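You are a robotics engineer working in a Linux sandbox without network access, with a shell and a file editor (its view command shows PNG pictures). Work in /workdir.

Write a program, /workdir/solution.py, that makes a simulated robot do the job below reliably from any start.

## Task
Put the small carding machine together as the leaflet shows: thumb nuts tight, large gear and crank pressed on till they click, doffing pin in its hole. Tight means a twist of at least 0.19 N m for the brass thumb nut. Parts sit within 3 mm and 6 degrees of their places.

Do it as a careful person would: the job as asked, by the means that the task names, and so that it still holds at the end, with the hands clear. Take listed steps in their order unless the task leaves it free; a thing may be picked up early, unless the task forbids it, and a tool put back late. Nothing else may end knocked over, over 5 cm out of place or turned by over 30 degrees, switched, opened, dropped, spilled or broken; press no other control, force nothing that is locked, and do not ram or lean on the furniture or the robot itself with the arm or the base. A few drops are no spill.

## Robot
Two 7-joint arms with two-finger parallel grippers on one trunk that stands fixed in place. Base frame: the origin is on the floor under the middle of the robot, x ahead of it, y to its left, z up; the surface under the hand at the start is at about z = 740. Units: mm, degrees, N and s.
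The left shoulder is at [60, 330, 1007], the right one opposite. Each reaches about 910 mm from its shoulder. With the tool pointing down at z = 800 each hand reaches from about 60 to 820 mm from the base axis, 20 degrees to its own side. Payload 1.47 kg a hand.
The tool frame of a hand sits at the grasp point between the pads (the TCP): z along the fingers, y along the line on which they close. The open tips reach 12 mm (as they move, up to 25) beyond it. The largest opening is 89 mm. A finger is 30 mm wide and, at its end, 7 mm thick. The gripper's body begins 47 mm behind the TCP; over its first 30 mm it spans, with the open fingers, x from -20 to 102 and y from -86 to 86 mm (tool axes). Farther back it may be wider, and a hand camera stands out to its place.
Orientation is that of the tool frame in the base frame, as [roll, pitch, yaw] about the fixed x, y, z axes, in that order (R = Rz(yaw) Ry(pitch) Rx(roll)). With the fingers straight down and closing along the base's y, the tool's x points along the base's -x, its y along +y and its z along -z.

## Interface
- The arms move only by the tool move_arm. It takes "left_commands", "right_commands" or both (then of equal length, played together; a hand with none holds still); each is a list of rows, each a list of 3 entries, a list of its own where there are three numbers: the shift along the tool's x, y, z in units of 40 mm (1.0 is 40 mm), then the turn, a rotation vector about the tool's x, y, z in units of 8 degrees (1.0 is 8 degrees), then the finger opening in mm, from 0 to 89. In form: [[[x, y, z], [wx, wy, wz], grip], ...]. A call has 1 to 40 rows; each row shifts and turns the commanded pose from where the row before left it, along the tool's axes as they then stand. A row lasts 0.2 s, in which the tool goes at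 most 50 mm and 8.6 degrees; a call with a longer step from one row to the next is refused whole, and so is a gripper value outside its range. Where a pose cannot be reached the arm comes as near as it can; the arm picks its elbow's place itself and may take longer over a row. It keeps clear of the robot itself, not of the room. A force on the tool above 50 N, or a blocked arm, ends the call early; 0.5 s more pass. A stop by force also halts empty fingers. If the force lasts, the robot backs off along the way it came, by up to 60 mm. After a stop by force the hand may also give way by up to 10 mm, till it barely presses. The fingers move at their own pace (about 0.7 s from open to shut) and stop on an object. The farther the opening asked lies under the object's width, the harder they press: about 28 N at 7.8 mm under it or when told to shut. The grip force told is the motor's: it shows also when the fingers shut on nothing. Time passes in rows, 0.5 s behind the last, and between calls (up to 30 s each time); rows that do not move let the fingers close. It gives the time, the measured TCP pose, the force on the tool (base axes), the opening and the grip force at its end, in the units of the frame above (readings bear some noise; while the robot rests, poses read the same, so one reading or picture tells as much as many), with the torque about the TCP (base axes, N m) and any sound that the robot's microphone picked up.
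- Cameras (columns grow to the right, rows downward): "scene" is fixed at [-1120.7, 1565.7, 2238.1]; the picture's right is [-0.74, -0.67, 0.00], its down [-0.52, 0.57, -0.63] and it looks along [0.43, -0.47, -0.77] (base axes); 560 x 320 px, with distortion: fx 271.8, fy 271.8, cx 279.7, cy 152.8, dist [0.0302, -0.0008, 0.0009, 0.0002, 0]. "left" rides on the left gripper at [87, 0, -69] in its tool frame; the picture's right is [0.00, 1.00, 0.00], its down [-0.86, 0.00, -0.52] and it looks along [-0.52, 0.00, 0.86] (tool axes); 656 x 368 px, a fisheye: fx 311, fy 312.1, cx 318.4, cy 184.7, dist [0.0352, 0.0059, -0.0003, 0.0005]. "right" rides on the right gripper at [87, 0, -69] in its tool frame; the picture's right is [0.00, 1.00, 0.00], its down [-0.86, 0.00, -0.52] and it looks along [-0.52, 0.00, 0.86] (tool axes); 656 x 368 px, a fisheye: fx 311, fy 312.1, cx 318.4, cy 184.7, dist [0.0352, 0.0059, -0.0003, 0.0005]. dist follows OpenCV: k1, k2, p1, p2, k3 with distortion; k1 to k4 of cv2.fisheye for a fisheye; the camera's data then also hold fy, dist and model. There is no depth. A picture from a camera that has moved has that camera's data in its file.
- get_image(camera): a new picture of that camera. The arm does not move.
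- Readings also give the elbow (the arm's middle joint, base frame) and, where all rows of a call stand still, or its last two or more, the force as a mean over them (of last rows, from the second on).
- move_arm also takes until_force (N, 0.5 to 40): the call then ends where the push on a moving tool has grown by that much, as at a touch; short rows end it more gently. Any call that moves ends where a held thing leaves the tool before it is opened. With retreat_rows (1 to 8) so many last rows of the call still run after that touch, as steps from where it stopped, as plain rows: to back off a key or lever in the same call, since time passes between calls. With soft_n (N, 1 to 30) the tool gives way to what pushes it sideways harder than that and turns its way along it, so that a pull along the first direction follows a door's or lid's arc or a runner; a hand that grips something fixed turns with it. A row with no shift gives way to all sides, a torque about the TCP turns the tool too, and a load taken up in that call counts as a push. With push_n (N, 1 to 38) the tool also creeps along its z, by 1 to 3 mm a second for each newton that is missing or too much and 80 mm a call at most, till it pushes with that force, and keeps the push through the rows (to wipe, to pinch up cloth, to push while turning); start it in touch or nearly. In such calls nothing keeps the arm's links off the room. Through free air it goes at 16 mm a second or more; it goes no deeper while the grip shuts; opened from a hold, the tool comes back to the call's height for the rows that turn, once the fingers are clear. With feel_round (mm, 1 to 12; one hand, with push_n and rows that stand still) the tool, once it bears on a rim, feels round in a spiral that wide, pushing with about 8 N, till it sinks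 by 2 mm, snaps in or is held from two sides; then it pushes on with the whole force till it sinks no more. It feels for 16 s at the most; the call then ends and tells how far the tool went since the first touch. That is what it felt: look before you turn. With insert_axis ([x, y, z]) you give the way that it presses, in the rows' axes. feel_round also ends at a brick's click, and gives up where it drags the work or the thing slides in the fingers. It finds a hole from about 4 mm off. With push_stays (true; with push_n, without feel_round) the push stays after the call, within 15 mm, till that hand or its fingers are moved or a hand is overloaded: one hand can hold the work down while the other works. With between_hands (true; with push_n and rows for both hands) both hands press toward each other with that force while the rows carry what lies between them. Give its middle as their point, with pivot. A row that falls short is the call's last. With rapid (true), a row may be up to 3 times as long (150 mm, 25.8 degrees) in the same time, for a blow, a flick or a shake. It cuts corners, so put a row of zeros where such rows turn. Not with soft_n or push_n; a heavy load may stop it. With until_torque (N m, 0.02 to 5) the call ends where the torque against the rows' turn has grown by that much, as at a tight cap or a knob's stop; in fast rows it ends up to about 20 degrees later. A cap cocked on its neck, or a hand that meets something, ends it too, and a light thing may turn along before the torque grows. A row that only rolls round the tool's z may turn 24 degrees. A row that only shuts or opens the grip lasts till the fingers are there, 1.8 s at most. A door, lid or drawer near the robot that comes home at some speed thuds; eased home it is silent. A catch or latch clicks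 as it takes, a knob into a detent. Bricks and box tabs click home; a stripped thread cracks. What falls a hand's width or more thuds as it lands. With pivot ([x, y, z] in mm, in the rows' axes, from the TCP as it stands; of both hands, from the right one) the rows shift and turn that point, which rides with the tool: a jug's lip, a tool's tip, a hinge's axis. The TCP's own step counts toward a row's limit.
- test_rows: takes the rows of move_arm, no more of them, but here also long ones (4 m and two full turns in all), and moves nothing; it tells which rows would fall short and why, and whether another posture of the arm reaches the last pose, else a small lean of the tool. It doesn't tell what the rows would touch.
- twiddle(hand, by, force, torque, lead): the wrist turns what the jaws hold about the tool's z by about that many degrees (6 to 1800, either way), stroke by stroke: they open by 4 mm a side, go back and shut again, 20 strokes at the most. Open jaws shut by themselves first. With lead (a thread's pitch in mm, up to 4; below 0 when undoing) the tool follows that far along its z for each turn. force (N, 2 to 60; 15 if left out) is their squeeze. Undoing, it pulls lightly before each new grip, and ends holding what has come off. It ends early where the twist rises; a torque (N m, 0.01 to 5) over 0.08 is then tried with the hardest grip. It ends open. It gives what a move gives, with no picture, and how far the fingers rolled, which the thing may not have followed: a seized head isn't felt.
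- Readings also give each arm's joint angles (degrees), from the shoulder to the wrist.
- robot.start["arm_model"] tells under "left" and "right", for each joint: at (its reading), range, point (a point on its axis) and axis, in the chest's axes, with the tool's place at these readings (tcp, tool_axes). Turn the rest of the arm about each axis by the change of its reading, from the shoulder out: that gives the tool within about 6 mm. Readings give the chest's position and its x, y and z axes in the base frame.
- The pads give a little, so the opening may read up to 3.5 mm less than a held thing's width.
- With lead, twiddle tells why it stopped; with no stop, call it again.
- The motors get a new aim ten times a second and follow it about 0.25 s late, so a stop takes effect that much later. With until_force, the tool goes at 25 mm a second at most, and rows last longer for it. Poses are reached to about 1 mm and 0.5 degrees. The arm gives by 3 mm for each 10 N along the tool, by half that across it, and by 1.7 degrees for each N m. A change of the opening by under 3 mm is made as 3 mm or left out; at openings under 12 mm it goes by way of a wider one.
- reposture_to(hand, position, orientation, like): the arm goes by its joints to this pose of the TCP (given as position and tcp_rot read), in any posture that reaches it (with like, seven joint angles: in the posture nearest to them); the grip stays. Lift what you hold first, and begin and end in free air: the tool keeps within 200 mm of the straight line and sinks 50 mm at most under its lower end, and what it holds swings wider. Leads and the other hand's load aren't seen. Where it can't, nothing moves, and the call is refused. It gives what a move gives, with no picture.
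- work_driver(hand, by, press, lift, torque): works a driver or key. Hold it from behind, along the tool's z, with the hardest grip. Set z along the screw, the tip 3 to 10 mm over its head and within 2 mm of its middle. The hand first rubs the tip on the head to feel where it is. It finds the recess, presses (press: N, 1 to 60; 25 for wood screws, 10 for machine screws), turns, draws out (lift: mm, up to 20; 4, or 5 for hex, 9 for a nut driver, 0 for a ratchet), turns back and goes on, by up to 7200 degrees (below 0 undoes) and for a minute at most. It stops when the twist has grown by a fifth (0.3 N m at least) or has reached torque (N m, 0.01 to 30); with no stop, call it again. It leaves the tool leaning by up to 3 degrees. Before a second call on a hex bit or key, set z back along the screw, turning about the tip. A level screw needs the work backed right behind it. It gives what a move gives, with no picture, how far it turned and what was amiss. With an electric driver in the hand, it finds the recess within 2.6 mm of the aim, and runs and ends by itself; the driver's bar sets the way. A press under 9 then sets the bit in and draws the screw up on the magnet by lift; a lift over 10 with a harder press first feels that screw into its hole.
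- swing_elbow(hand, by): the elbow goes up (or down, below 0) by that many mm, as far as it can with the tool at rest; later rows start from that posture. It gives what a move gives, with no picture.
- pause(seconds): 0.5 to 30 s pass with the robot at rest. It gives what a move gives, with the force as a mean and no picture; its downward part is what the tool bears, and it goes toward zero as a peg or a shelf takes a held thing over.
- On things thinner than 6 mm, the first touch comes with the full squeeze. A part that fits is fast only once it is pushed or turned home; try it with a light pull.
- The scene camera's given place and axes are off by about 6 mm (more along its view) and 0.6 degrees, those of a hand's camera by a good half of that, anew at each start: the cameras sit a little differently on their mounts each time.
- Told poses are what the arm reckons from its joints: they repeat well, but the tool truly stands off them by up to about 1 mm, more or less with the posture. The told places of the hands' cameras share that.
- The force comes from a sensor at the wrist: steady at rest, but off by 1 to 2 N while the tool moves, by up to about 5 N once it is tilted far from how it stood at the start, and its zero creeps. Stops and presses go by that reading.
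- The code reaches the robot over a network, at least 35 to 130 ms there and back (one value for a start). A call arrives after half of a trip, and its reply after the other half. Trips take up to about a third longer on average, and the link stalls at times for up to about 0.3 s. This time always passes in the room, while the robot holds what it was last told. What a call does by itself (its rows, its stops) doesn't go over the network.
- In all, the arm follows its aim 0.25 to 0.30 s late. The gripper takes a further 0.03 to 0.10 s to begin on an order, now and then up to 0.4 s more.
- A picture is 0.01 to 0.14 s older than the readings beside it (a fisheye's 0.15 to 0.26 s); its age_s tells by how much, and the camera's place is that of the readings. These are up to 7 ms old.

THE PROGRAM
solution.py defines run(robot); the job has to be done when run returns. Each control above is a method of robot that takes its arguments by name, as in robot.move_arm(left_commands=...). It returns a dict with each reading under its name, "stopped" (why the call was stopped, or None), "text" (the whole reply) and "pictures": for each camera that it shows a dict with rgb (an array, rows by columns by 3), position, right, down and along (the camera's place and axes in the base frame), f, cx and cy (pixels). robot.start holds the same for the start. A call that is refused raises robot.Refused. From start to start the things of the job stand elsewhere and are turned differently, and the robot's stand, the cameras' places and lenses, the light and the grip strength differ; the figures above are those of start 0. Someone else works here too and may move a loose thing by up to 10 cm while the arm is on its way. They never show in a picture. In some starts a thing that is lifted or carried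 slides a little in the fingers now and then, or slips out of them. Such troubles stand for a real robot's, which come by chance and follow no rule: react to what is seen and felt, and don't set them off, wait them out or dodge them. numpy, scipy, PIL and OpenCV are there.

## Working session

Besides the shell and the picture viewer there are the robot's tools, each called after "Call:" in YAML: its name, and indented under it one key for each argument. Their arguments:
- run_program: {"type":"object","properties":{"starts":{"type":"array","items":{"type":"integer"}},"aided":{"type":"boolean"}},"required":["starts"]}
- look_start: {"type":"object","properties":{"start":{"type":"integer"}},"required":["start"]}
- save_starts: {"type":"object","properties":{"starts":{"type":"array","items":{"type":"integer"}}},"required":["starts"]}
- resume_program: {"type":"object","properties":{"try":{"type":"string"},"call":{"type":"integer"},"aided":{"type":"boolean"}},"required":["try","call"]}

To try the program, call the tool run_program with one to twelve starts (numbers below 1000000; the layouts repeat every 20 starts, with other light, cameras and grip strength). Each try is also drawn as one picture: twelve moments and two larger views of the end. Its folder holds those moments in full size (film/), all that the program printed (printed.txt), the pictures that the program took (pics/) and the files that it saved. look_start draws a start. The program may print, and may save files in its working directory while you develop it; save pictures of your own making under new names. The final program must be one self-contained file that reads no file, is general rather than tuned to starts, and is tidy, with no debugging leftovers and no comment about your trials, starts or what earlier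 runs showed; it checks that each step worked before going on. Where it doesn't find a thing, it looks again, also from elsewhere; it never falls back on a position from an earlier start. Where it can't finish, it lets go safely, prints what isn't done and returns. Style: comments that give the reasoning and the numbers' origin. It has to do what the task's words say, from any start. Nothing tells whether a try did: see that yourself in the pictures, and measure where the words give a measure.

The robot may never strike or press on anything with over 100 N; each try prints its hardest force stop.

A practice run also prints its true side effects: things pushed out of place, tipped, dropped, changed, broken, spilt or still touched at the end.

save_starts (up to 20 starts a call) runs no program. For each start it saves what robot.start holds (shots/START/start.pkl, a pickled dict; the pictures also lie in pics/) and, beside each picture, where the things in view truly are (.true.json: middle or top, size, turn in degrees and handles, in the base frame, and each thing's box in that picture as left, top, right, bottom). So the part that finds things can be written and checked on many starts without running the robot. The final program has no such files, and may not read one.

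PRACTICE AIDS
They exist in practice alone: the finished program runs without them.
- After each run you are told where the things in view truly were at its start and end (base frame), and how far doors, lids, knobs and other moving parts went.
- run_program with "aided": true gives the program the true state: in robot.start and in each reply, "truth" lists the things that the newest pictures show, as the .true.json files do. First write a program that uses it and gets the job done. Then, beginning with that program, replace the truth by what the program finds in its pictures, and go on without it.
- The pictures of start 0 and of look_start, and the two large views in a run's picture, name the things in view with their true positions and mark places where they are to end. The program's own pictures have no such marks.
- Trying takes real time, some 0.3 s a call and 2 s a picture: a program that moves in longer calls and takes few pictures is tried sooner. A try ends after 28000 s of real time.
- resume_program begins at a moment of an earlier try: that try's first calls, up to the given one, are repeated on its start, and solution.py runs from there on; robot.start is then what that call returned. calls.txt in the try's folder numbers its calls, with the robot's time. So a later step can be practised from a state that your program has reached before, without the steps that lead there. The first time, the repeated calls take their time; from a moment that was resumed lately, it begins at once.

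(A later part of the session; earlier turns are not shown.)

```bash
cd /workdir; cat src/27_kinds* src/35_search* src/25_parts* src/40_room*
```

```text
# A surface's ranges of hue (degrees: 0 is red, 90 yellow), saturation and lightness (natural logs
# of channel ratios), after the cast of camera and light is taken out by the table's colour.
Paint = collections.namedtuple("Paint", "hue saturation lightness")
ANY_HUE = (-180, 180)
GREEN = Paint((115, 150), (0.08, 0.2), (-0.6, 0.4))
BRONZE = Paint((45, 63), (0.4, 1.7), (-1.3, 0.4))
BRASS = Paint((69, 95), (0.25, 1.5), (-0.9, 1))
WOOD = Paint((50, 65), (0.25, 0.9), (-0.9, 0.5))
BROWN = Paint((30, 46), (0.18, 0.55), (-1.2, 0.1))
ORANGE = Paint((38, 62), (0.7, 2.2), (-1.3, 0.4))
RUST = Paint((29, 39), (0.4, 0.85), (-0.9, 0.2))
RED = Paint((10, 26), (0.45, 1.3), (-1.3, 0.3))
WHITE = Paint(ANY_HUE, (0, 0.1), (0.3, 2))
SLATE = Paint(ANY_HUE, (0, 0.08), (-1, -0.27))
BLACK = Paint(ANY_HUE, (0, 0.4), (-2.5, -0.8))


class Kind:
    """A kind of thing. count: how many there are; sure: a worth in pictures that wrong poses don't
    reach; paint: what it is sought by, and painted the piece that bears it; telling: the piece that
    shows which way round it lies; rests: the ways it can lie, the usual one first; floors: the heights
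    it can lie at (table, a tray's floor, its rim or chocks); period: the turn about z after which it
    looks the same (0 if round); flips: whether it does so upside down; lean: a tilt from which it
    safely falls back into its rest, some two thirds of the one at which it would topple."""

    def __init__(self, name, count, shape, sure, paint=None, painted=None, telling=None, rests=(),
                 floors=(0, 6, 13), period=360, flips=False, lean=0):
        self.name, self.count, self.shape, self.sure, self.floors, self.period = name, count, shape, sure, floors, period
        self.paint, self.painted, self.telling, self.lean = paint, painted or shape, telling, lean
        self.rests = [moved(R, -Z * apply(R, shape.skin)[:, 2].min()) for R in rests or [np.eye(4)]]
        # Posts and pin stand only in their rack.
        self.flat_rests = [R for R in self.rests[name in ("post", "pin"):] if np.abs(R[2, :3]).max() > 0.99]
        self.sides = [np.eye(4)] + [pose(shape.middle) @ turn(X, 180) @ pose(-shape.middle)] * flips
        step = period or (360 if name == "drum" else 15)  # the drum has to keep its weight on the pads' faces
        self.twins = [turn(Z, angle) @ side for angle in range(0, 360, step) for side in self.sides]

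    def deviation(self, A, B):
        """Distance and angle between two poses, leaving out turns that change nothing."""
        distance = np.linalg.norm(apply(A, self.shape.middle) - apply(B, self.shape.middle))
        if self.period:
            return distance, min(gap(A @ S, B)[1] for S in self.twins)
        return distance, min(angle_between((A @ S)[:3, 2], B[:3, 2]) for S in self.sides)

    def levelled(self, T):
        """T laid flat, if it is as near to that as a fit can tell; and a round thing with its x level."""
        if not self.period and abs(T[2, 2]) < 0.99:
            T = T @ turn(Z, heading(T[2, :3]) - 90)
        middle = pose(apply(T, self.shape.middle))
        ups = [(R @ S)[2, :3] for R in self.flat_rests for S in self.twins] if self.period else [
            np.sign(T[2, 2]) * Z, unit(T[2, :3] * (1, 1, 0))]
        up = T[:3, :3] @ max(ups, key=lambda up: up @ T[2, :3])
        tilt = angle_between(up, Z)
        if tilt > 5 or np.radians(tilt) * self.shape.radius > 1.5:
            return T
        return middle @ swing(up, Z) @ inverse(middle) @ T


def tipped(axis, *angles):
    return [turn(axis, angle) for angle in angles]


def rod(radius, z0, z1, x=0):
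    return Shape(rods=[(x, 0, radius, z0, z1)], step=1.5)


KINDS = {kind.name: kind for kind in [
    Kind("tray", 2, TRAY, 0.42, floors=[0], period=180),
    Kind("frame", 1, FRAME, 0.5, floors=[0]),
    Kind("drum", 1, DRUM, 0.42, RUST, rod(49.5, -45, 45), rod(3.8, 82, 108), tipped(X, 90, 32), [8], 0),
    Kind("large gear", 1, LARGE_GEAR, 0.5, ORANGE, rests=tipped(X, 0, 155), period=0, lean=30),
    Kind("small gear", 1, SMALL_GEAR, 0.55, ORANGE, rests=tipped(X, 0, 180, 132, 25, 90), period=0, lean=55),
    Kind("roller", 1, ROLLER, 0.42, SLATE, rod(18, -45, 45), rod(3.8, 81, 93), tipped(X, 90), [8], 0),
    Kind("crank", 1, CRANK, 0.5, WOOD, rod(8, 10, 55, 52), rests=tipped(X, 0, 90, -90), floors=[4], lean=10),
    Kind("pan", 1, PAN, 0.5, WHITE, Shape(PAN.boxes[:1]), lean=30),
    Kind("brush", 1, BRUSH, 0.55, WHITE, Shape(BRUSH.boxes[:1]), rests=tipped(Y, 0, 90, 180), period=180, lean=40),
    Kind("rail", 2, RAIL, 0.53, BROWN, rests=tipped(X, 0, 25, 90), period=180, flips=True, lean=40),
    Kind("rack", 1, RACK, 0.52, WOOD, floors=[6], period=180),
    Kind("pin", 1, PIN, 0.42, RED, rod(7.5, 58, 118), rests=tipped(X, 0, 90), floors=[5], period=0),
    Kind("post", 2, POST, 0.45, BLACK, rod(6.9, 10.5, 60), rests=tipped(X, 0, 90), floors=[20, 3], period=0, flips=True),
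    Kind("nut", 4, NUT, 0.57, BRASS, rests=tipped(X, 0, 25, 50, 90, 180), floors=[0, 6], period=0),
    Kind("block", 4, BLOCK, 0.49, BRONZE, rests=tipped(X, 0, 90, 180) + tipped(Y, 90), floors=[0, 6], period=180,
         lean=30)]}
# ----------------------------------------------------------------------------
# Searching for things: their paint in a plan view gives guesses, their edges decide.
# ----------------------------------------------------------------------------

def bare_table(pictures, grid):
    """From 0 to 1, whether some picture shows the table's green at each point of the grid."""
    return np.minimum(sum(p.shows_of(grid) * p.sample(p.project(grid), p.looks_like(GREEN)) for p in pictures), 1)


def stencil(shape, T, cell, blur):
    """Weights for a plan view, about the shape's middle: plus on its outline from above, minus on a
    band round it that starts beyond the view's blur."""
    half = int((shape.radius + 2 * blur + 6) / cell) + 1
    grid = plan_grid((-half * cell,) * 2, ((half + 0.5) * cell,) * 2, cell, -500) + apply(T, shape.middle)
    covered = shape.hides(apply(inverse(T), grid.reshape(-1, 3)), apply(inverse(T), 1e6 * Z)).reshape(grid.shape[:2])
    away = cv2.distanceTransform(np.uint8(~covered), cv2.DIST_L2, 3) * cell
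    band = (away > blur) & (away < 2 * blur + 2 + cell)
    return np.float32(covered / covered.sum() - band / band.sum())


def guesses(kind, rest, pictures, low, high, others, floors):
    """Likely poses of a thing that lies in this way between the corners low and high, the best first."""
    cell = np.clip(kind.painted.radius / 25, 2, 5)
    weights = stencil(kind.painted, rest, cell, 3 if kind.paint else 12)
    heights = apply(rest, kind.painted.skin)[:, 2]
    around = (kind.period or 1) if abs(rest[2, 2]) > 0.99 else 360
    found = []
    for floor in TABLE + np.array(floors):
        if kind.paint:  # upper faces are lit and show the paint best
            grid = plan_grid(low, high, cell, floor + 0.75 * heights.max() + 0.25 * heights.min())
            view = np.float32(plan_view(pictures, kind.paint, grid, others))
            for other in others:
                view[other.shape.distance(apply(inverse(other.T), grid.reshape(-1, 3))).reshape(view.shape) < 2] = 0
        else:
            grid = plan_grid(low, high, cell, floor)
            view = np.float32(1 - bare_table(pictures, grid))
        # Steps of yaw that move the thing's ends by 8 mm leave less than the edge fit can make up.
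        for yaw in np.linspace(0, around, int(np.radians(around) * kind.shape.radius / 8) + 1, endpoint=False):
            spin = cv2.getRotationMatrix2D((len(weights) // 2,) * 2, yaw, 1)
            score = cv2.filter2D(view, -1, cv2.warpAffine(weights, spin, weights.shape), borderType=cv2.BORDER_REPLICATE)
            peaks = (score == cv2.dilate(score, np.ones((9, 9)))) & (score > max(0.02, 0.2 * score.max()))
            found += [(value, x, y, floor, yaw) for value, (x, y, _) in zip(score[peaks], grid[peaks])]
    centred = moved(rest, -apply(rest, kind.painted.middle) * (1, 1, 0))
    return (standing(*guess[1:]) @ centred for guess in sorted(found, reverse=True))


def best_views(pictures, point, others, count):
    """The pictures that show a point from nearest."""
    seeing = [p for p in pictures if p.inside(p.project(point), 15) and p.shows(point[None], others)[0]]
    return sorted(seeing, key=lambda p: np.linalg.norm(p.eye - point))[:count]


def paint_share(kind, T, pictures, others=()):
    """How much of what the thing would show of its painted part has that paint."""
    found = [np.zeros(1)]
    for picture in pictures:
        points = apply(T, kind.painted.skin[::1 + len(kind.painted.skin) // 300])
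        points = points[picture.shows(points, [Thing(kind.shape, T), *others])]
        if len(points):
            found.append(picture.sample(picture.project(points)[None], picture.looks_like(kind.paint))[0])
    return np.concatenate(found).mean()


def worth(kind, T, pictures, others):
    """How well the pictures bear out this pose, by its edges and its paint. A small part in full view
    shows about 100 edge points; a glimpse of a few may match by chance."""
    edges = agreement(kind.shape, T, pictures, others, least=min(45 * len(pictures), 100))
    if kind.telling:
        edges = 0.7 * edges + 0.3 * agreement(kind.telling, T, pictures, [*others, Thing(kind.painted, T)])
    return edges * (0.5 + 0.5 * paint_share(kind, T, pictures, others)) if kind.paint else edges


def settle(kind, T, pictures, others):
    """Fit a thing from a rough guess: paint tells least along a thing's length, and a turn may
    move its ends by some 6 mm. Trays and the frame stand flat on the table."""
    size = kind.shape.high - kind.shape.low
    turns = np.minimum(np.degrees(12 / np.sqrt(size @ size - size ** 2)), 15)
    slack = np.r_[3 + 0.06 * size, turns] if kind.paint else np.r_[5, 5, 0, 0, 0, turns[2]]
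    pivot = T @ pose(kind.shape.middle)
    found = fit(kind.shape, T, pictures, slack, pivot, others)
    # Views from one side leave the depth loose. A fit that has sunk into the table or a tray went astray.
    trays = [other for other in others if other.shape is TRAY]
    if min(apply(found, kind.shape.skin)[:, 2].min() - TABLE, clearance(kind.shape, found, trays, 0)) < -2:
        return max(found, fit(kind.shape, T, pictures, slack / 4, pivot, others),
                   key=lambda T: worth(kind, T, pictures, others) - 0.1 * (T is found))
    return found


def candidates(kind, rest, pictures, low, high, others, floors):
    """Things fitted from the best guesses, each with its worth."""
    tried = []
    for T in guesses(kind, rest, pictures, low, high, others, floors):
        if not any(np.less(kind.deviation(T, U), (10, np.degrees(13 / kind.shape.radius))).all() for U in tried):
            tried.append(T)
            views = best_views(pictures, apply(T, kind.shape.middle), (), 4 if kind.paint else 6)
            T = settle(kind, T, views, others)
            # What one picture alone shows may be any other thing at another depth.
            yield Thing(kind.shape, T, kind, worth(kind, T, views, others) * min(1, 0.3 + 0.35 * len(views)))


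def overlaps(thing, other):
    return (clearance(thing.shape, thing.T, [other], 0) < -3
            or np.mean(other.shape.distance(apply(inverse(other.T) @ thing.T, thing.shape.skin[::5])) < 1) > 0.45)


def toppling(thing, others):
    """Whether it is a post or pin that stands upright without a hole to stand in."""
    return (thing.shape in (POST, PIN) and abs(thing.T[2, 2]) > 0.9
            and clearance(thing.shape, thing.T, [other for other in others if other.shape in (RACK, RAIL)]) > 2)


def search(kind, count, pictures, low, high, others, known=(), floors=None):
    """So many things of a kind, as far as there are any between the corners low and high: those
    that the pictures bear out best and that lie neither in each other nor in the others. The known
    ones compete too."""
    def preference(thing):
        # A plain underside matches the outline as well as the top does, so it has to win clearly.
        return thing.worth * (1.15 if angle_between(thing.T[2, :3], kind.rests[0][2, :3]) < 60 else 1)

    pool, found = list(known), list(known)
    for rest in kind.rests:
        fitted = candidates(kind, rest, pictures, low, high, others, floors or kind.floors)
        for tries, new in enumerate(itertools.islice(fitted, 28 + 4 * count)):
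            if not toppling(new, others) and not any(overlaps(new, other) for other in others):
                pool.append(new)
            found = []
            for thing in sorted(pool, key=preference, reverse=True):
                if len(found) < count and all(np.linalg.norm((thing.middle - other.middle)[:2]) > 12
                                              and not overlaps(thing, other) for other in found):
                    found.append(thing)
            if tries > 2 + count and len(found) == count and all(thing.worth > kind.sure for thing in found):
                return found
    return found
# ----------------------------------------------------------------------------
# The kit, measured from pictures. The frame's x runs from the pan's end to the
# drum's, the gears go on its -y side, and its z starts at the table. Round
# parts have their axis along z; the others have their origin under their middle.
# ----------------------------------------------------------------------------

WALL_Y, WALL_TOP, ROLLER_X, DRUM_X, SHAFT_Z = 61.0, 84.3, -19.0, 60.0, 78.0
STUDS_X, STUD_TOP, PIN_X, RAIL_TOP = (-99.0, 140.0), 105.3, -143.0, 96.3

FRAME = Shape(
    mirrored([(-159.7, 159.7, 52, 69.8, 0, 62.2), (-159.7, -31.5, 52, 69.8, 62.2, WALL_TOP),
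              (-6.4, 47.4, 52, 69.8, 62.2, WALL_TOP), (72.5, 159.7, 52, 69.8, 62.2, WALL_TOP)], 1)
    + [(-159.7, -147, -52, 52, 8.6, 60.3), (-147, -135, -52, 52, 8.6, 50.2), (-60, -47, -52, 52, 25, 50.2),
       (-47, -43, -52, 52, 25, 53.3), (138, 158, -52, 52, 8.6, 35.3), (-159.7, 159.7, -52, 52, 6, 8.6)],
    [(x, y, 2.5, WALL_TOP, STUD_TOP) for x in STUDS_X for y in (-WALL_Y, WALL_Y)],
    [(PIN_X, WALL_Y, 2.8, WALL_TOP)], step=6)
TRAY = Shape([(-170, 170, -130, 130, 0, 6)] + mirrored([(166, 170, -130, 130, 6, 12.5)], 0)
             + mirrored([(-170, 170, 126, 130, 6, 12.5)], 1), step=10)
RACK = Shape([(-12, 12, -51, 51, 0, 24.4)], step=4)
BLOCK = Shape([(-11.8, 11.8, -12.4, 12.4, 0, 9.3)] + mirrored(mirrored(
    [(6, 11.8, 0, 12.4, 9.3, 22), (11.8, 15.8, 9.5, 12.4, 0, 22)], 1), 0), step=2)
PAN = Shape([(-49, 49, -50.8, 50.8, 0, 2.8), (-49, -46.2, -50.8, 50.8, 2.8, 42)]
            + mirrored([(-46.2, 30, 49, 50.8, 2.8, 14.2)], 1), step=4)
ROLLER = Shape(rods=[(0, 0, 18, -45, 45), (0, 0, 4.4, -79, 75), (0, 0, 3.8, 75, 93)], step=3)
DRUM = Shape(rods=[(0, 0, 49.5, -45, 45), (0, 0, 4.4, -79, 75), (0, 0, 3.8, 75, 108)], step=4)
RAIL = Shape([(-131, 131, -8.8, 8.8, 0, 12)], holes=[
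    (s * x, 0, r, z) for s in (-1, 1) for x, r in ((119.5, 3.5), (39.5, 4.2)) for z in (0, 12)], step=4)
NUT = Shape(rods=[(0, 0, 13, 7.2, 17.2), (0, 0, 12, 17.2, 18.2), (0, 0, 7.2, 0, 7.2)],
            holes=[(0, 0, 3.6, 0), (0, 0, 3.6, 18.2)], step=2)
SMALL_GEAR = Shape(rods=[(0, 0, 19.4, 0, 8), (0, 0, 10.6, 8, 17.8)], holes=[(0, 0, 4, 0), (0, 0, 4, 17.8)], step=2)
LARGE_GEAR = Shape(rods=[(0, 0, 60.4, 0, 8), (0, 0, 12.7, 8, 27.7)], holes=[(0, 0, 4, 0), (0, 0, 4, 27.7)], step=3)
CRANK = Shape([(0, 60, -7.1, 7.1, 0, 6)], [(0, 0, 11.8, 0, 15.8), (52, 0, 8, 10, 55)],
              [(0, 0, 4, 0), (0, 0, 4, 15.8)], step=2)
POST = Shape(rods=[(0, 0, 6.9, 10.5, 60), (0, 0, 3.4, 0, 70)], step=2)
BRUSH = Shape([(-11, 11, -74, 74, 13, 26), (-7, 7, -45, 45, 0, 13)],
              holes=[(0, y, 4.5, z) for y in (-WALL_Y, WALL_Y) for z in (13, 26)], step=3)
PIN = Shape(rods=[(0, 0, 2.5, 0, 58), (0, 0, 6.7, 58, 80), (0, 0, 8.3, 80, 118)], step=2.5)


# ----------------------------------------------------------------------------
# The room: the table, the walls or shelves beside it, and the leaflet at its back.
# ----------------------------------------------------------------------------

class Room:
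    LEAFLET_LEAN, LEAFLET_TOP = 0.4, TABLE + 285  # to be safe: it leans back by 0.58 and is 265 high

    def __init__(self, pictures, things):
        grid = plan_grid((150, -950), (1150, 950), 5, TABLE)
        bare = cv2.morphologyEx(np.uint8(bare_table(pictures, grid) > 0.5), cv2.MORPH_OPEN, np.ones((4, 4)))
        _, labels, stats, _ = cv2.connectedComponentsWithStats(bare)
        bare = (bare > 0) & (stats[labels, cv2.CC_STAT_AREA] > 600)
        self.low, self.high = grid[bare].min(0)[:2], grid[bare].max(0)[:2]

        # The leaflet is the largest patch that is neither bare nor near the trays or the frame.
        points = grid.reshape(-1, 3)
        unknown = ~bare.ravel() & (self.inset(points) > 10)
        for thing in things:
            unknown &= thing.shape.distance(apply(inverse(thing.T), points)) > 15
        unknown = cv2.morphologyEx(np.uint8(unknown).reshape(bare.shape), cv2.MORPH_OPEN, np.ones((9, 9)))
        count, labels, stats, _ = cv2.connectedComponentsWithStats(unknown)
        leaflet = labels == 1 + np.argmax(stats[1:, cv2.CC_STAT_AREA]) if count > 1 else unknown > 0
        # Its foot, as an x for each y, widened by 20 mm to either side.
        self.ys = grid[0, :, 1]
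        self.foot = cv2.erode(np.float32(np.where(leaflet, grid[..., 0], 2000).min(0)), np.ones((9, 1))).ravel()

    def inset(self, points):
        """How far within the table's edges points lie."""
        return np.minimum(points[..., :2] - self.low, self.high - points[..., :2]).min(-1)

    def before_leaflet(self, points):
        foot = np.interp(points[..., 1], self.ys, self.foot) + self.LEAFLET_LEAN * (points[..., 2] - TABLE)
        return np.maximum(foot - points[..., 0], points[..., 2] - self.LEAFLET_TOP)

    def space(self, points):
        """How far points keep from the leaflet and from the walls, which may stand right at the table's sides."""
        y = points[..., 1]
        return np.minimum(np.minimum(y - self.low[1], self.high[1] - y), self.before_leaflet(points))
```

```bash
cd /workdir; cat src/30_pictures*; sed -n 60,180p src/20_shapes.py; cat dev/drop.py; ls dev; cat dev/build.py
```

```text
# ----------------------------------------------------------------------------
# Pictures, and fitting shapes to the edges in them.
# ----------------------------------------------------------------------------

CLEAR_EDGE = 12.0  # colour change per pixel from which an edge counts in full; grain makes about 3
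WIDE_REACH = 30  # pixels: some 20 mm from the usual viewing distance
TABLE_TINT = np.array([-0.07, -0.09, 0.0])  # the table's log(R/G), log(B/G) against those of grey


def tints(rgb):
    """log(R/G), log(B/G) and log(G); the offset keeps grain in dark pixels from counting."""
    red, green, blue = np.moveaxis(np.log(rgb + 8), -1, 0)
    return np.stack([red - green, blue - green, green], -1)


def table_tint(pictures):
    """The tint of the greenest quarter of what the pictures show between the arms."""
    grid = plan_grid((350, -500), (750, 500), 6, TABLE).reshape(-1, 3)
    seen = np.concatenate([tints(p.sample(p.project(grid[p.shows(grid)])[None])[0]) for p in pictures])
    seen = seen[seen[:, 2] > np.median(seen[:, 2]) - 0.5]
    greenness = -3 * seen[:, 0] - seen[:, 1]
    return np.median(seen[greenness > np.percentile(greenness, 75)], 0)


def plan_grid(low, high, cell, z):
    x, y = np.meshgrid(np.arange(low[0], high[0], cell), np.arange(low[1], high[1], cell), indexing="ij")
    return np.stack([x, y, z + 0 * x], -1)


class Picture:
    def __init__(self, data, tool, width, mount, tint):
        """tool, width: the hand's pose and opening; mount: the camera in the tool frame; tint: the
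        table's, as this camera shows it. The camera's told place is not used, as it can be 2 mm off
        the told tool's, and the hand goes by that one."""
        self.rgb = cv2.GaussianBlur(data["rgb"].astype(np.float32), (0, 0), 0.6)
        self.tool = tool
        self.focal = np.array([data["f"], data["fy"]])
        self.centre = np.array([data["cx"], data["cy"]])
        self.dist = data["dist"]
        self.blinds = [Thing(hand_shape(round(width), whole=False), tool)]  # the hand, and then what it carries
        self.tint, self.painted = tint, {}
        self.remount(mount)

    def remount(self, mount):
        self.camera = self.tool @ mount
        self.eye = self.camera[:3, 3]

    def _stretch(self, angle):
        k, t = self.dist, angle ** 2
        return 1 + t * (k[0] + t * (k[1] + t * (k[2] + t * k[3])))

    def project(self, points, camera=None):
        camera = self.camera if camera is None else camera
        p = (np.asarray(points, float) - camera[:3, 3]) @ camera[:3, :3]
        r = np.hypot(p[..., 0], p[..., 1]) + 1e-9
        angle = np.minimum(np.arctan2(r, p[..., 2]), 1.6)
        return self.centre + self.focal * p[..., :2] * (angle * self._stretch(angle) / r)[..., None]

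    def ray(self, pixels):
        p = (np.asarray(pixels, float) - self.centre) / self.focal
        angle = r = np.linalg.norm(p, axis=-1, keepdims=True) + 1e-9
        for _ in range(6):
            angle = r / self._stretch(angle)
        return np.concatenate([p / r * np.sin(angle), np.cos(angle)], -1) @ self.camera[:3, :3].T

    def at_height(self, pixels, z):
        ray = self.ray(pixels)
        return self.eye + ray * (z - self.eye[2]) / np.minimum(ray[..., 2:], -1e-3)

    def inside(self, pixels, margin=4):
        """Within the picture, and short of the lens's dark corners."""
        size = np.array(self.rgb.shape[1::-1])
        return (((pixels > margin) & (pixels < size - 1 - margin)).all(-1)
                & (np.linalg.norm((pixels - self.centre) / self.focal, axis=-1) < 1.05))

    def sample(self, pixels, image=None):
        pixels = pixels.astype(np.float32)
        return cv2.remap(self.rgb if image is None else image, pixels[..., 0], pixels[..., 1],
                         cv2.INTER_LINEAR, borderMode=cv2.BORDER_REPLICATE)

    def looks_like(self, paint):
        """For each pixel, how well it goes with this paint, from 0 to 1. Where red is
        overexposed, the surface may be redder than it shows."""
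        if paint not in self.painted:
            red, blue, lightness = np.moveaxis(tints(self.rgb) - (self.tint - TABLE_TINT).astype(np.float32), -1, 0)
            red = red + np.float32([0, 0.3, 0.6])[:, None, None] * (self.rgb[..., 0] > 245)
            values = np.degrees(np.arctan2(-blue, red)), np.hypot(red, blue), lightness
            fades = 6, 0.25 * max(paint.saturation[0], 0.1), 0.12
            beyond = [(value - np.clip(value, *span)) / fade for value, span, fade in zip(values, paint, fades)]
            self.painted[paint] = np.exp(-sum(b ** 2 for b in beyond)).max(0)
        return self.painted[paint]

    def shows(self, points, others=()):
        """Which points are in view: hidden neither by the hand nor by the other things."""
        seen = self.inside(self.project(points))
        rays = unit(points - self.eye)
        for thing in [*self.blinds, *others]:
            way = thing.middle - self.eye
            doubt = seen & (way @ way - (rays @ way) ** 2 < thing.shape.radius ** 2)
            if doubt.any():
                back, grow = inverse(thing.T), 1.0 if thing in self.blinds else -0.15
                seen[doubt] = ~thing.shape.hides(apply(back, points[doubt]), apply(back, self.eye), grow)
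        return seen

    def shows_of(self, grid, others=()):
        """The same for a plan grid; every third point each way tells enough."""
        coarse = grid[1::3, 1::3]
        seen = self.shows(coarse.reshape(-1, 3), others).reshape(coarse.shape[:2])
        return cv2.resize(np.float32(seen), grid.shape[1::-1])

    def outline(self, shape, T, others=()):
        """The shape's edge points in view: their rows in shape.outline, places in the shape's frame,
        pixels, and unit normals in the picture."""
        edges = shape.outline(apply(inverse(T), self.eye))
        rows = np.flatnonzero(self.shows(apply(T, edges[:, :3]), [Thing(shape, T), *others]))
        points = edges[rows, :3]
        pixels = self.project(apply(T, points))
        along = unit(self.project(apply(T, points + 0.1 * edges[rows, 3:])) - pixels)
        return rows, points, pixels, along[:, ::-1] * (1, -1)

    def shows_enough(self, thing, others):
        """Whether enough of a thing's edges are in view to tell if it is there."""
        return len(self.outline(thing.shape, thing.T, others)[0]) > 40

    def peaks(self, pixels, normals, reach):
        """Along each normal, in half pixels from -reach to reach: how steep an edge peaks there
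        (else 0), and its exact offset."""
        offsets = np.arange(-reach - 1, reach + 1.01, 0.5)
        across = pixels[:, None] + normals[:, None] * offsets[:, None]
        along = (normals[:, ::-1] * (1, -1))[:, None]
        profile = sum(self.sample(across + along * k) for k in (-1, 0, 1)) / 3
        slope = np.linalg.norm(profile[:, 2:] - profile[:, :-2], axis=2)
        before, here, after = slope[:, :-2], slope[:, 1:-1], slope[:, 2:]
        peak = (here >= before) & (here > after)
        return here * peak, offsets[2:-2] + 0.25 * peak * (before - after) / np.minimum(before - 2 * here + after, -1e-6)

    def find_edges(self, pixels, normals, reach):
        """The offset along each normal of the likeliest edge within reach, and its steepness."""
        steepness, offsets = self.peaks(pixels, normals, reach)
        best = np.arange(len(pixels)), np.argmax(np.sqrt(steepness) * np.exp(-(offsets / reach) ** 2), 1)
        return offsets[best], steepness[best]

    def match(self, pixels, normals, reach):
        """Offsets to the edges, and weights that play down faint and far ones."""
        offsets, steepness = self.find_edges(pixels, normals, reach)
        return offsets, np.minimum(steepness / CLEAR_EDGE, 1) ** 2 / (1 + (3 * offsets / reach) ** 2)


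def best_change(peaks, J, slack, x):
    """Search widely for the change of x that puts most edge points on peaks; J tells how each
    point moves with it. Keeps the best guesses and scatters round them, ever more narrowly."""
    random = np.random.default_rng(0)
    pick = random.permutation(len(J))[:500]
    peaks, J = np.minimum(peaks[pick] / CLEAR_EDGE, 1).astype(np.float32) ** 2, J[pick]
    guesses = np.vstack([0 * x, 1.3 * slack * random.normal(size=(2500, len(x))) - x])
    for blur in (2.5, 2.0, 1.5, 1.2, 1.0, 0.8):
        worth = np.zeros_like(peaks)
        for k in range(-int(4 * blur), int(4 * blur) + 1):
            worth = np.maximum(worth, np.roll(peaks, k, 1) * np.exp(-(k / 2 / blur) ** 2))
        worth[:, [0, -1]] = 0
        column = np.clip(2 * J @ guesses.T + peaks.shape[1] / 2, 0, peaks.shape[1] - 1).astype(int)
        score = np.take_along_axis(worth, column, 1).sum(0) - (((x + guesses) / slack) ** 2).sum(1)
        best = guesses[np.argsort(-score)[:40]]
        scatter = np.linalg.cholesky(np.linalg.inv(J.T @ J / len(J) * (2.5 / blur) ** 2 + np.diag((3 / slack) ** 2)))
        guesses = np.vstack([best, best.repeat(20, 0) + random.normal(size=(800, len(x))) @ scatter.T])
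    return best[0]


def align(sightings, x, slack, searches):
    """Change the numbers x, which are expected within slack of zero, till the shapes' edges lie on
    those in the pictures. A sighting is a picture, a shape, its pose as a function of x, and the
    things that may hide it. Gives x and the spread that is left in it."""
    slack = spread = np.maximum(slack, 1e-3)
    for reach in [WIDE_REACH] * searches + [2.5, 2, 1.5]:
        J, found = [], []
        for picture, shape, place, others in sightings:
            T = place(x)
            _, points, pixels, normals = picture.outline(shape, T, others)
            if len(points):
                varied = np.array([apply(place(x + dx), points) for dx in 1e-3 * np.eye(len(x))])
                J.append(((picture.project(varied) - pixels) * normals).sum(2).T / 1e-3)
                found.append(picture.peaks(pixels, normals, reach)[0] if reach == WIDE_REACH
                             else np.stack(picture.match(pixels, normals, reach), 1))
        if not J:
            break
        J, found = np.concatenate(J), np.concatenate(found)
        if reach == WIDE_REACH:
            x = x + best_change(found, J, slack, x)
        else:
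            offsets, weights = found.T
            H = J.T @ (J * weights[:, None]) + np.diag(slack ** -2.0)
            x = x + np.linalg.solve(H, J.T @ (weights * offsets) - x / slack ** 2)
            spread = np.sqrt(np.diag(np.linalg.inv(H)))
    return x, spread


def fit(shape, expected, pictures, slack, pivot=None, others=(), searches=1):
    """The pose near the expected one at which the shape fits the pictures best. slack tells how far
    off it may be: three shifts and three turns in the pivot's frame (else at its middle, in base axes)."""
    pivot = pose(apply(expected, shape.middle)) if pivot is None else pivot
    local = inverse(pivot) @ expected

    def place(x):
        return pivot @ nudge(x) @ local
    return place(align([(picture, shape, place, others) for picture in pictures], np.zeros(6), slack, searches)[0])


def calibrate(pictures, things, others, searches):
    """Find how a camera truly sits on its mount, from the open fingers and from things that stand flat
    and are seen from all sides. Moves the things and the pictures' cameras; gives the mount."""
    def place(x, k):
        return things[k].T @ standing(x[6 + 3 * k], x[7 + 3 * k], 0, x[8 + 3 * k])

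    def seeming(picture, k, x):
        T = picture.tool if k is None else place(x, k)
        return picture.camera @ inverse(nudge(x)) @ inverse(picture.camera) @ T

    blend = copy.copy(pictures[0])  # in the pictures' mean, the fingers stand out from a blur
    blend.rgb, blend.blinds = np.mean([picture.rgb for picture in pictures], 0), []
    sightings = [(blend, FINGERS, functools.partial(seeming, blend, None), [])] + [
        (picture, thing.shape, functools.partial(seeming, picture, k), [other for other in others if other is not thing])
        for k, thing in enumerate(things) for picture in pictures]
    slack = np.r_[2, 2, 4, 0.4, 0.4, 0.4, np.tile((3, 3, 1.5), len(things))]
    x, _ = align(sightings, 0 * slack, slack, searches)
    for k, thing in enumerate(things):
        thing.T = place(x, k)
    mount = inverse(blend.tool) @ blend.camera @ nudge(x)
    for picture in pictures:
        picture.remount(mount)
    return mount


def agreement(shape, T, pictures, others=(), within=1, least=0):
    """The share of the shape's edges in view that the pictures bear out, within so many pixels. If
    fewer points than least are in view, the rest count against it."""
    found = [np.zeros(3)]
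    for picture in pictures:
        _, _, pixels, normals = picture.outline(shape, T, others)
        if len(pixels):
            offsets, steepness = picture.find_edges(pixels, normals, 2 * within)
            found.append(np.minimum(steepness / CLEAR_EDGE, 1) * np.exp(-(offsets / within) ** 2))
    found = np.concatenate(found)
    return found.sum() / max(len(found), least)


def plan_view(pictures, paint, grid, others=()):
    """For each point of a grid, how well the pictures agree that there is this paint. What lies
    higher or lower falls on other points in each picture, so the geometric mean thins it out;
    one added vote against does the same for points that few pictures show."""
    total, count = np.full(grid.shape[:2], np.log(0.1)), np.ones(grid.shape[:2])
    for picture in pictures:
        seen = picture.shows_of(grid, others)
        total += seen * np.log(0.1 + picture.sample(picture.project(grid), picture.looks_like(paint)))
        count += seen
    return np.exp(total / count) - 0.1
    def skin(self):
        """Points all over the surface, some 4 mm apart."""
        def spread(a, b):
            return np.linspace(a, b, int((b - a) / 4 + 0.37) + 2)
        points = [np.stack(np.meshgrid(*[spread(*side) for side in box]), -1).reshape(-1, 3) for box in self.boxes]
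        for x, y, r, z0, z1 in self.rods:
            for z in spread(z0, z1):
                for radius in (spread(0, r) if z in (z0, z1) else [r]):
                    t = np.linspace(0, 2 * np.pi, int(radius * np.pi / 2) + 7)[1:]
                    points.append(np.stack([x + radius * np.cos(t), y + radius * np.sin(t), z + 0 * t], 1))
        points = np.concatenate(points)
        return points[self.distance(points) > -0.1]

    def distance(self, points):
        """Distance of points from the surface; below zero inside."""
        p = np.ascontiguousarray(np.transpose(points))
        beyond = [np.maximum(box[:, :1] - p, p - box[:, 1:]) for box in self.boxes]
        beyond += [np.array([np.hypot(p[0] - x, p[1] - y) - r, np.maximum(z0 - p[2], p[2] - z1)])
                   for x, y, r, z0, z1 in self.rods]
        return np.min([np.sqrt((np.maximum(d, 0) ** 2).sum(0)) + np.minimum(d.max(0), 0) for d in beyond], 0)

    def hides(self, points, eye, grow=-0.15):
        """Which points lie behind this shape (grown by so much), as seen from eye."""
        hidden = np.zeros(len(points), bool)
        p = np.ascontiguousarray(points.T)
        d = eye[:, None] - p
        d[np.abs(d) < 1e-9] = 1e-9
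        for box in self.boxes:
            a, b = (box[:, :1] - grow - p) / d, (box[:, 1:] + grow - p) / d
            hidden |= np.maximum(np.minimum(a, b).max(0), 0) < np.minimum(np.maximum(a, b).min(0), 1)
        flat = d[0] ** 2 + d[1] ** 2
        for x, y, r, z0, z1 in self.rods:
            u, v = p[0] - x, p[1] - y
            mid = -(u * d[0] + v * d[1]) / flat
            half = np.sqrt(np.maximum(mid ** 2 - (u ** 2 + v ** 2 - (r + grow) ** 2) / flat, 0))
            a, b = (z0 - grow - p[2]) / d[2], (z1 + grow - p[2]) / d[2]
            hidden |= (np.maximum(np.maximum(np.minimum(a, b), mid - half), 0)
                       < np.minimum(np.minimum(np.maximum(a, b), mid + half), 1))
        return hidden

    def outline(self, eye):
        """Rows of (point, direction) along all edges and all rods' sides, as seen from eye."""
        found = [self.edges]
        for x, y, r, z0, z1 in self.rods:
            far = np.hypot(eye[0] - x, eye[1] - y)
            if far > 1.5 * r:
                toward = np.array([eye[0] - x, eye[1] - y, 0]) / far
                for side in (-1, 1):
                    out = toward * r / far + side * np.cross(Z, toward) * np.sqrt(1 - (r / far) ** 2)
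                    points = self._along((x, y, z0), (x, y, z1)) + r * out
                    found.append(np.hstack([points, Z + 0 * points]))
        return np.concatenate(found)


def mirrored(boxes, axis):
    """The boxes and their mirror images along one axis."""
    sign = np.ones(6)
    sign[2 * axis:2 * axis + 2] = -1
    return [*boxes, *(np.array(box) * sign for box in boxes)]


def finger_tip(width):
    """How far the tips reach beyond the TCP. They swing on links 55 mm long, which gives the
    12 mm at the full opening and the 25 mm at most that the robot's data name."""
    return np.sqrt(55 ** 2 - (width / 2 - 9) ** 2) - 30


@functools.lru_cache(maxsize=None)
def hand_shape(width, whole=True):
    """The hand in the tool frame at a given opening, measured with the other hand's camera.
    Unless whole, only what its own camera can see: fingers, links (as steps) and palm."""
    tip, inner = finger_tip(width), width / 2
    finger = [(-15, 15, inner, inner + 7, tip - 44, tip), (-10, 10, inner, inner + 14, tip - 44, tip - 8),
              (-16, 16, inner, inner + 16, -50, tip - 42)]
    joint, knuckle = np.array([inner + 16, tip - 42]), np.array([55 + 0.36 * width, -35 - 0.38 * width])
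    for k in (1, 2, 3):
        out, back = joint + (knuckle - joint) * (k / 3, (k - 0.8) / 3)
        finger.append((-12, 12, inner, out, -80, back))
    body = [(-22, 22, -52, 52, -80, -47)]
    if whole:
        body += [(-37, 37, -52, 52, -160, -70), (72, 112, -18, 18, -105, -66), (37, 90, -8, 8, -135, -90),
                 (-60, -30, -20, 20, -130, -78), (-50, 50, -50, 50, -290, -160)]
    return Shape(mirrored(finger, 1) + body)


# The wide open fingers' outline as their own camera sees it, in the tool frame. Its points are set
# close, so that it outweighs the far things in a calibration.
FINGERS = Shape(lines=mirrored([(15.3, 15.3, 52.2, 52.2, -4, 8), (15.3, 15.3, 47.4, 51.2, 9.9, 9.9),
                                (-12, 12, 44.9, 44.9, 10.5, 10.5), (-14.9, -14.9, 44.9, 44.9, -14, 7)], 1), step=0.15)


class Thing:
    def __init__(self, shape, T, kind=None, worth=0.0):
        self.shape, self.T, self.kind = shape, T, kind
        self.worth = worth  # how well the pictures bore it out
        self.seat = None  # its pose in the frame, once it is built in
        self.fast = False  # whether it is tightened or clicked home, as far as it needs that

    @property
    def middle(self):
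        return apply(self.T, self.shape.middle)

    @property
    def top(self):
        return apply(self.T, self.shape.skin)[:, 2].max()


def clearance(shape, T, things, enough=10.0):
    """The least distance between a shape at T and the things, up to enough."""
    least, back = enough, inverse(T)
    for thing in things:
        if shape.distance(apply(back, [thing.middle]))[0] < thing.shape.radius + least:
            points = apply(back @ thing.T, thing.shape.skin).T.copy()
            for bounds in np.stack([shape.low, shape.high], 1)[None], shape.bounds:
                low, high = bounds[..., :1] - max(least, 0), bounds[..., 1:] + max(least, 0)
                points = points[:, ((points > low) & (points < high)).all(1).any(0)]
            if points.size:
                least = min(least, shape.distance(points.T).min())
    return least


_DROP={'':0.45,'drum':0.15,'block':0.3}
armx.py
ba.py
base.py
build.py
cam.py
debug.py
drop.py
e1.py
e2.py
e3.py
e4.py
e5.py
e6.py
e7.py
e8.py
ed.py
l.sh
lib.py
par.sh
s1.py
s2.py
v.py
x.py
"""build.py [--final] [--from RUNDIR CALL] extra.py..."""
import sys,glob,pickle,base64,zlib,os
os.chdir('/workdir'); a=sys.argv[1:]
src=''.join(open(f).read().rstrip('\n')+'\n\n\n' for f in sorted(glob.glob('src/*.py')))
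if a[:1]==['--final']: out=src.rstrip('\n')+'\n'
else:
    out=src
    if a[:1]==['--from']:
        d=glob.glob(f'runs/{a[1]}*')[0]
        out+=f"_N0={a[2]}\n_STATE='{base64.b64encode(zlib.compress(open(f'{d}/state_{a[2]}.pkl','rb').read())).decode()}'\n"; a=a[3:]
    else: out+='_STATE=None\n'
    if a[:1]==['--until']: out+=f'_UNTIL={a[1]}\n'; a=a[2:]
    out+=open('dev/debug.py').read()+''.join(open(f).read() for f in a)
compile(out,'s','exec'); open('solution.py','w').write(out); print(len(out.split('\n')),'lines')
```

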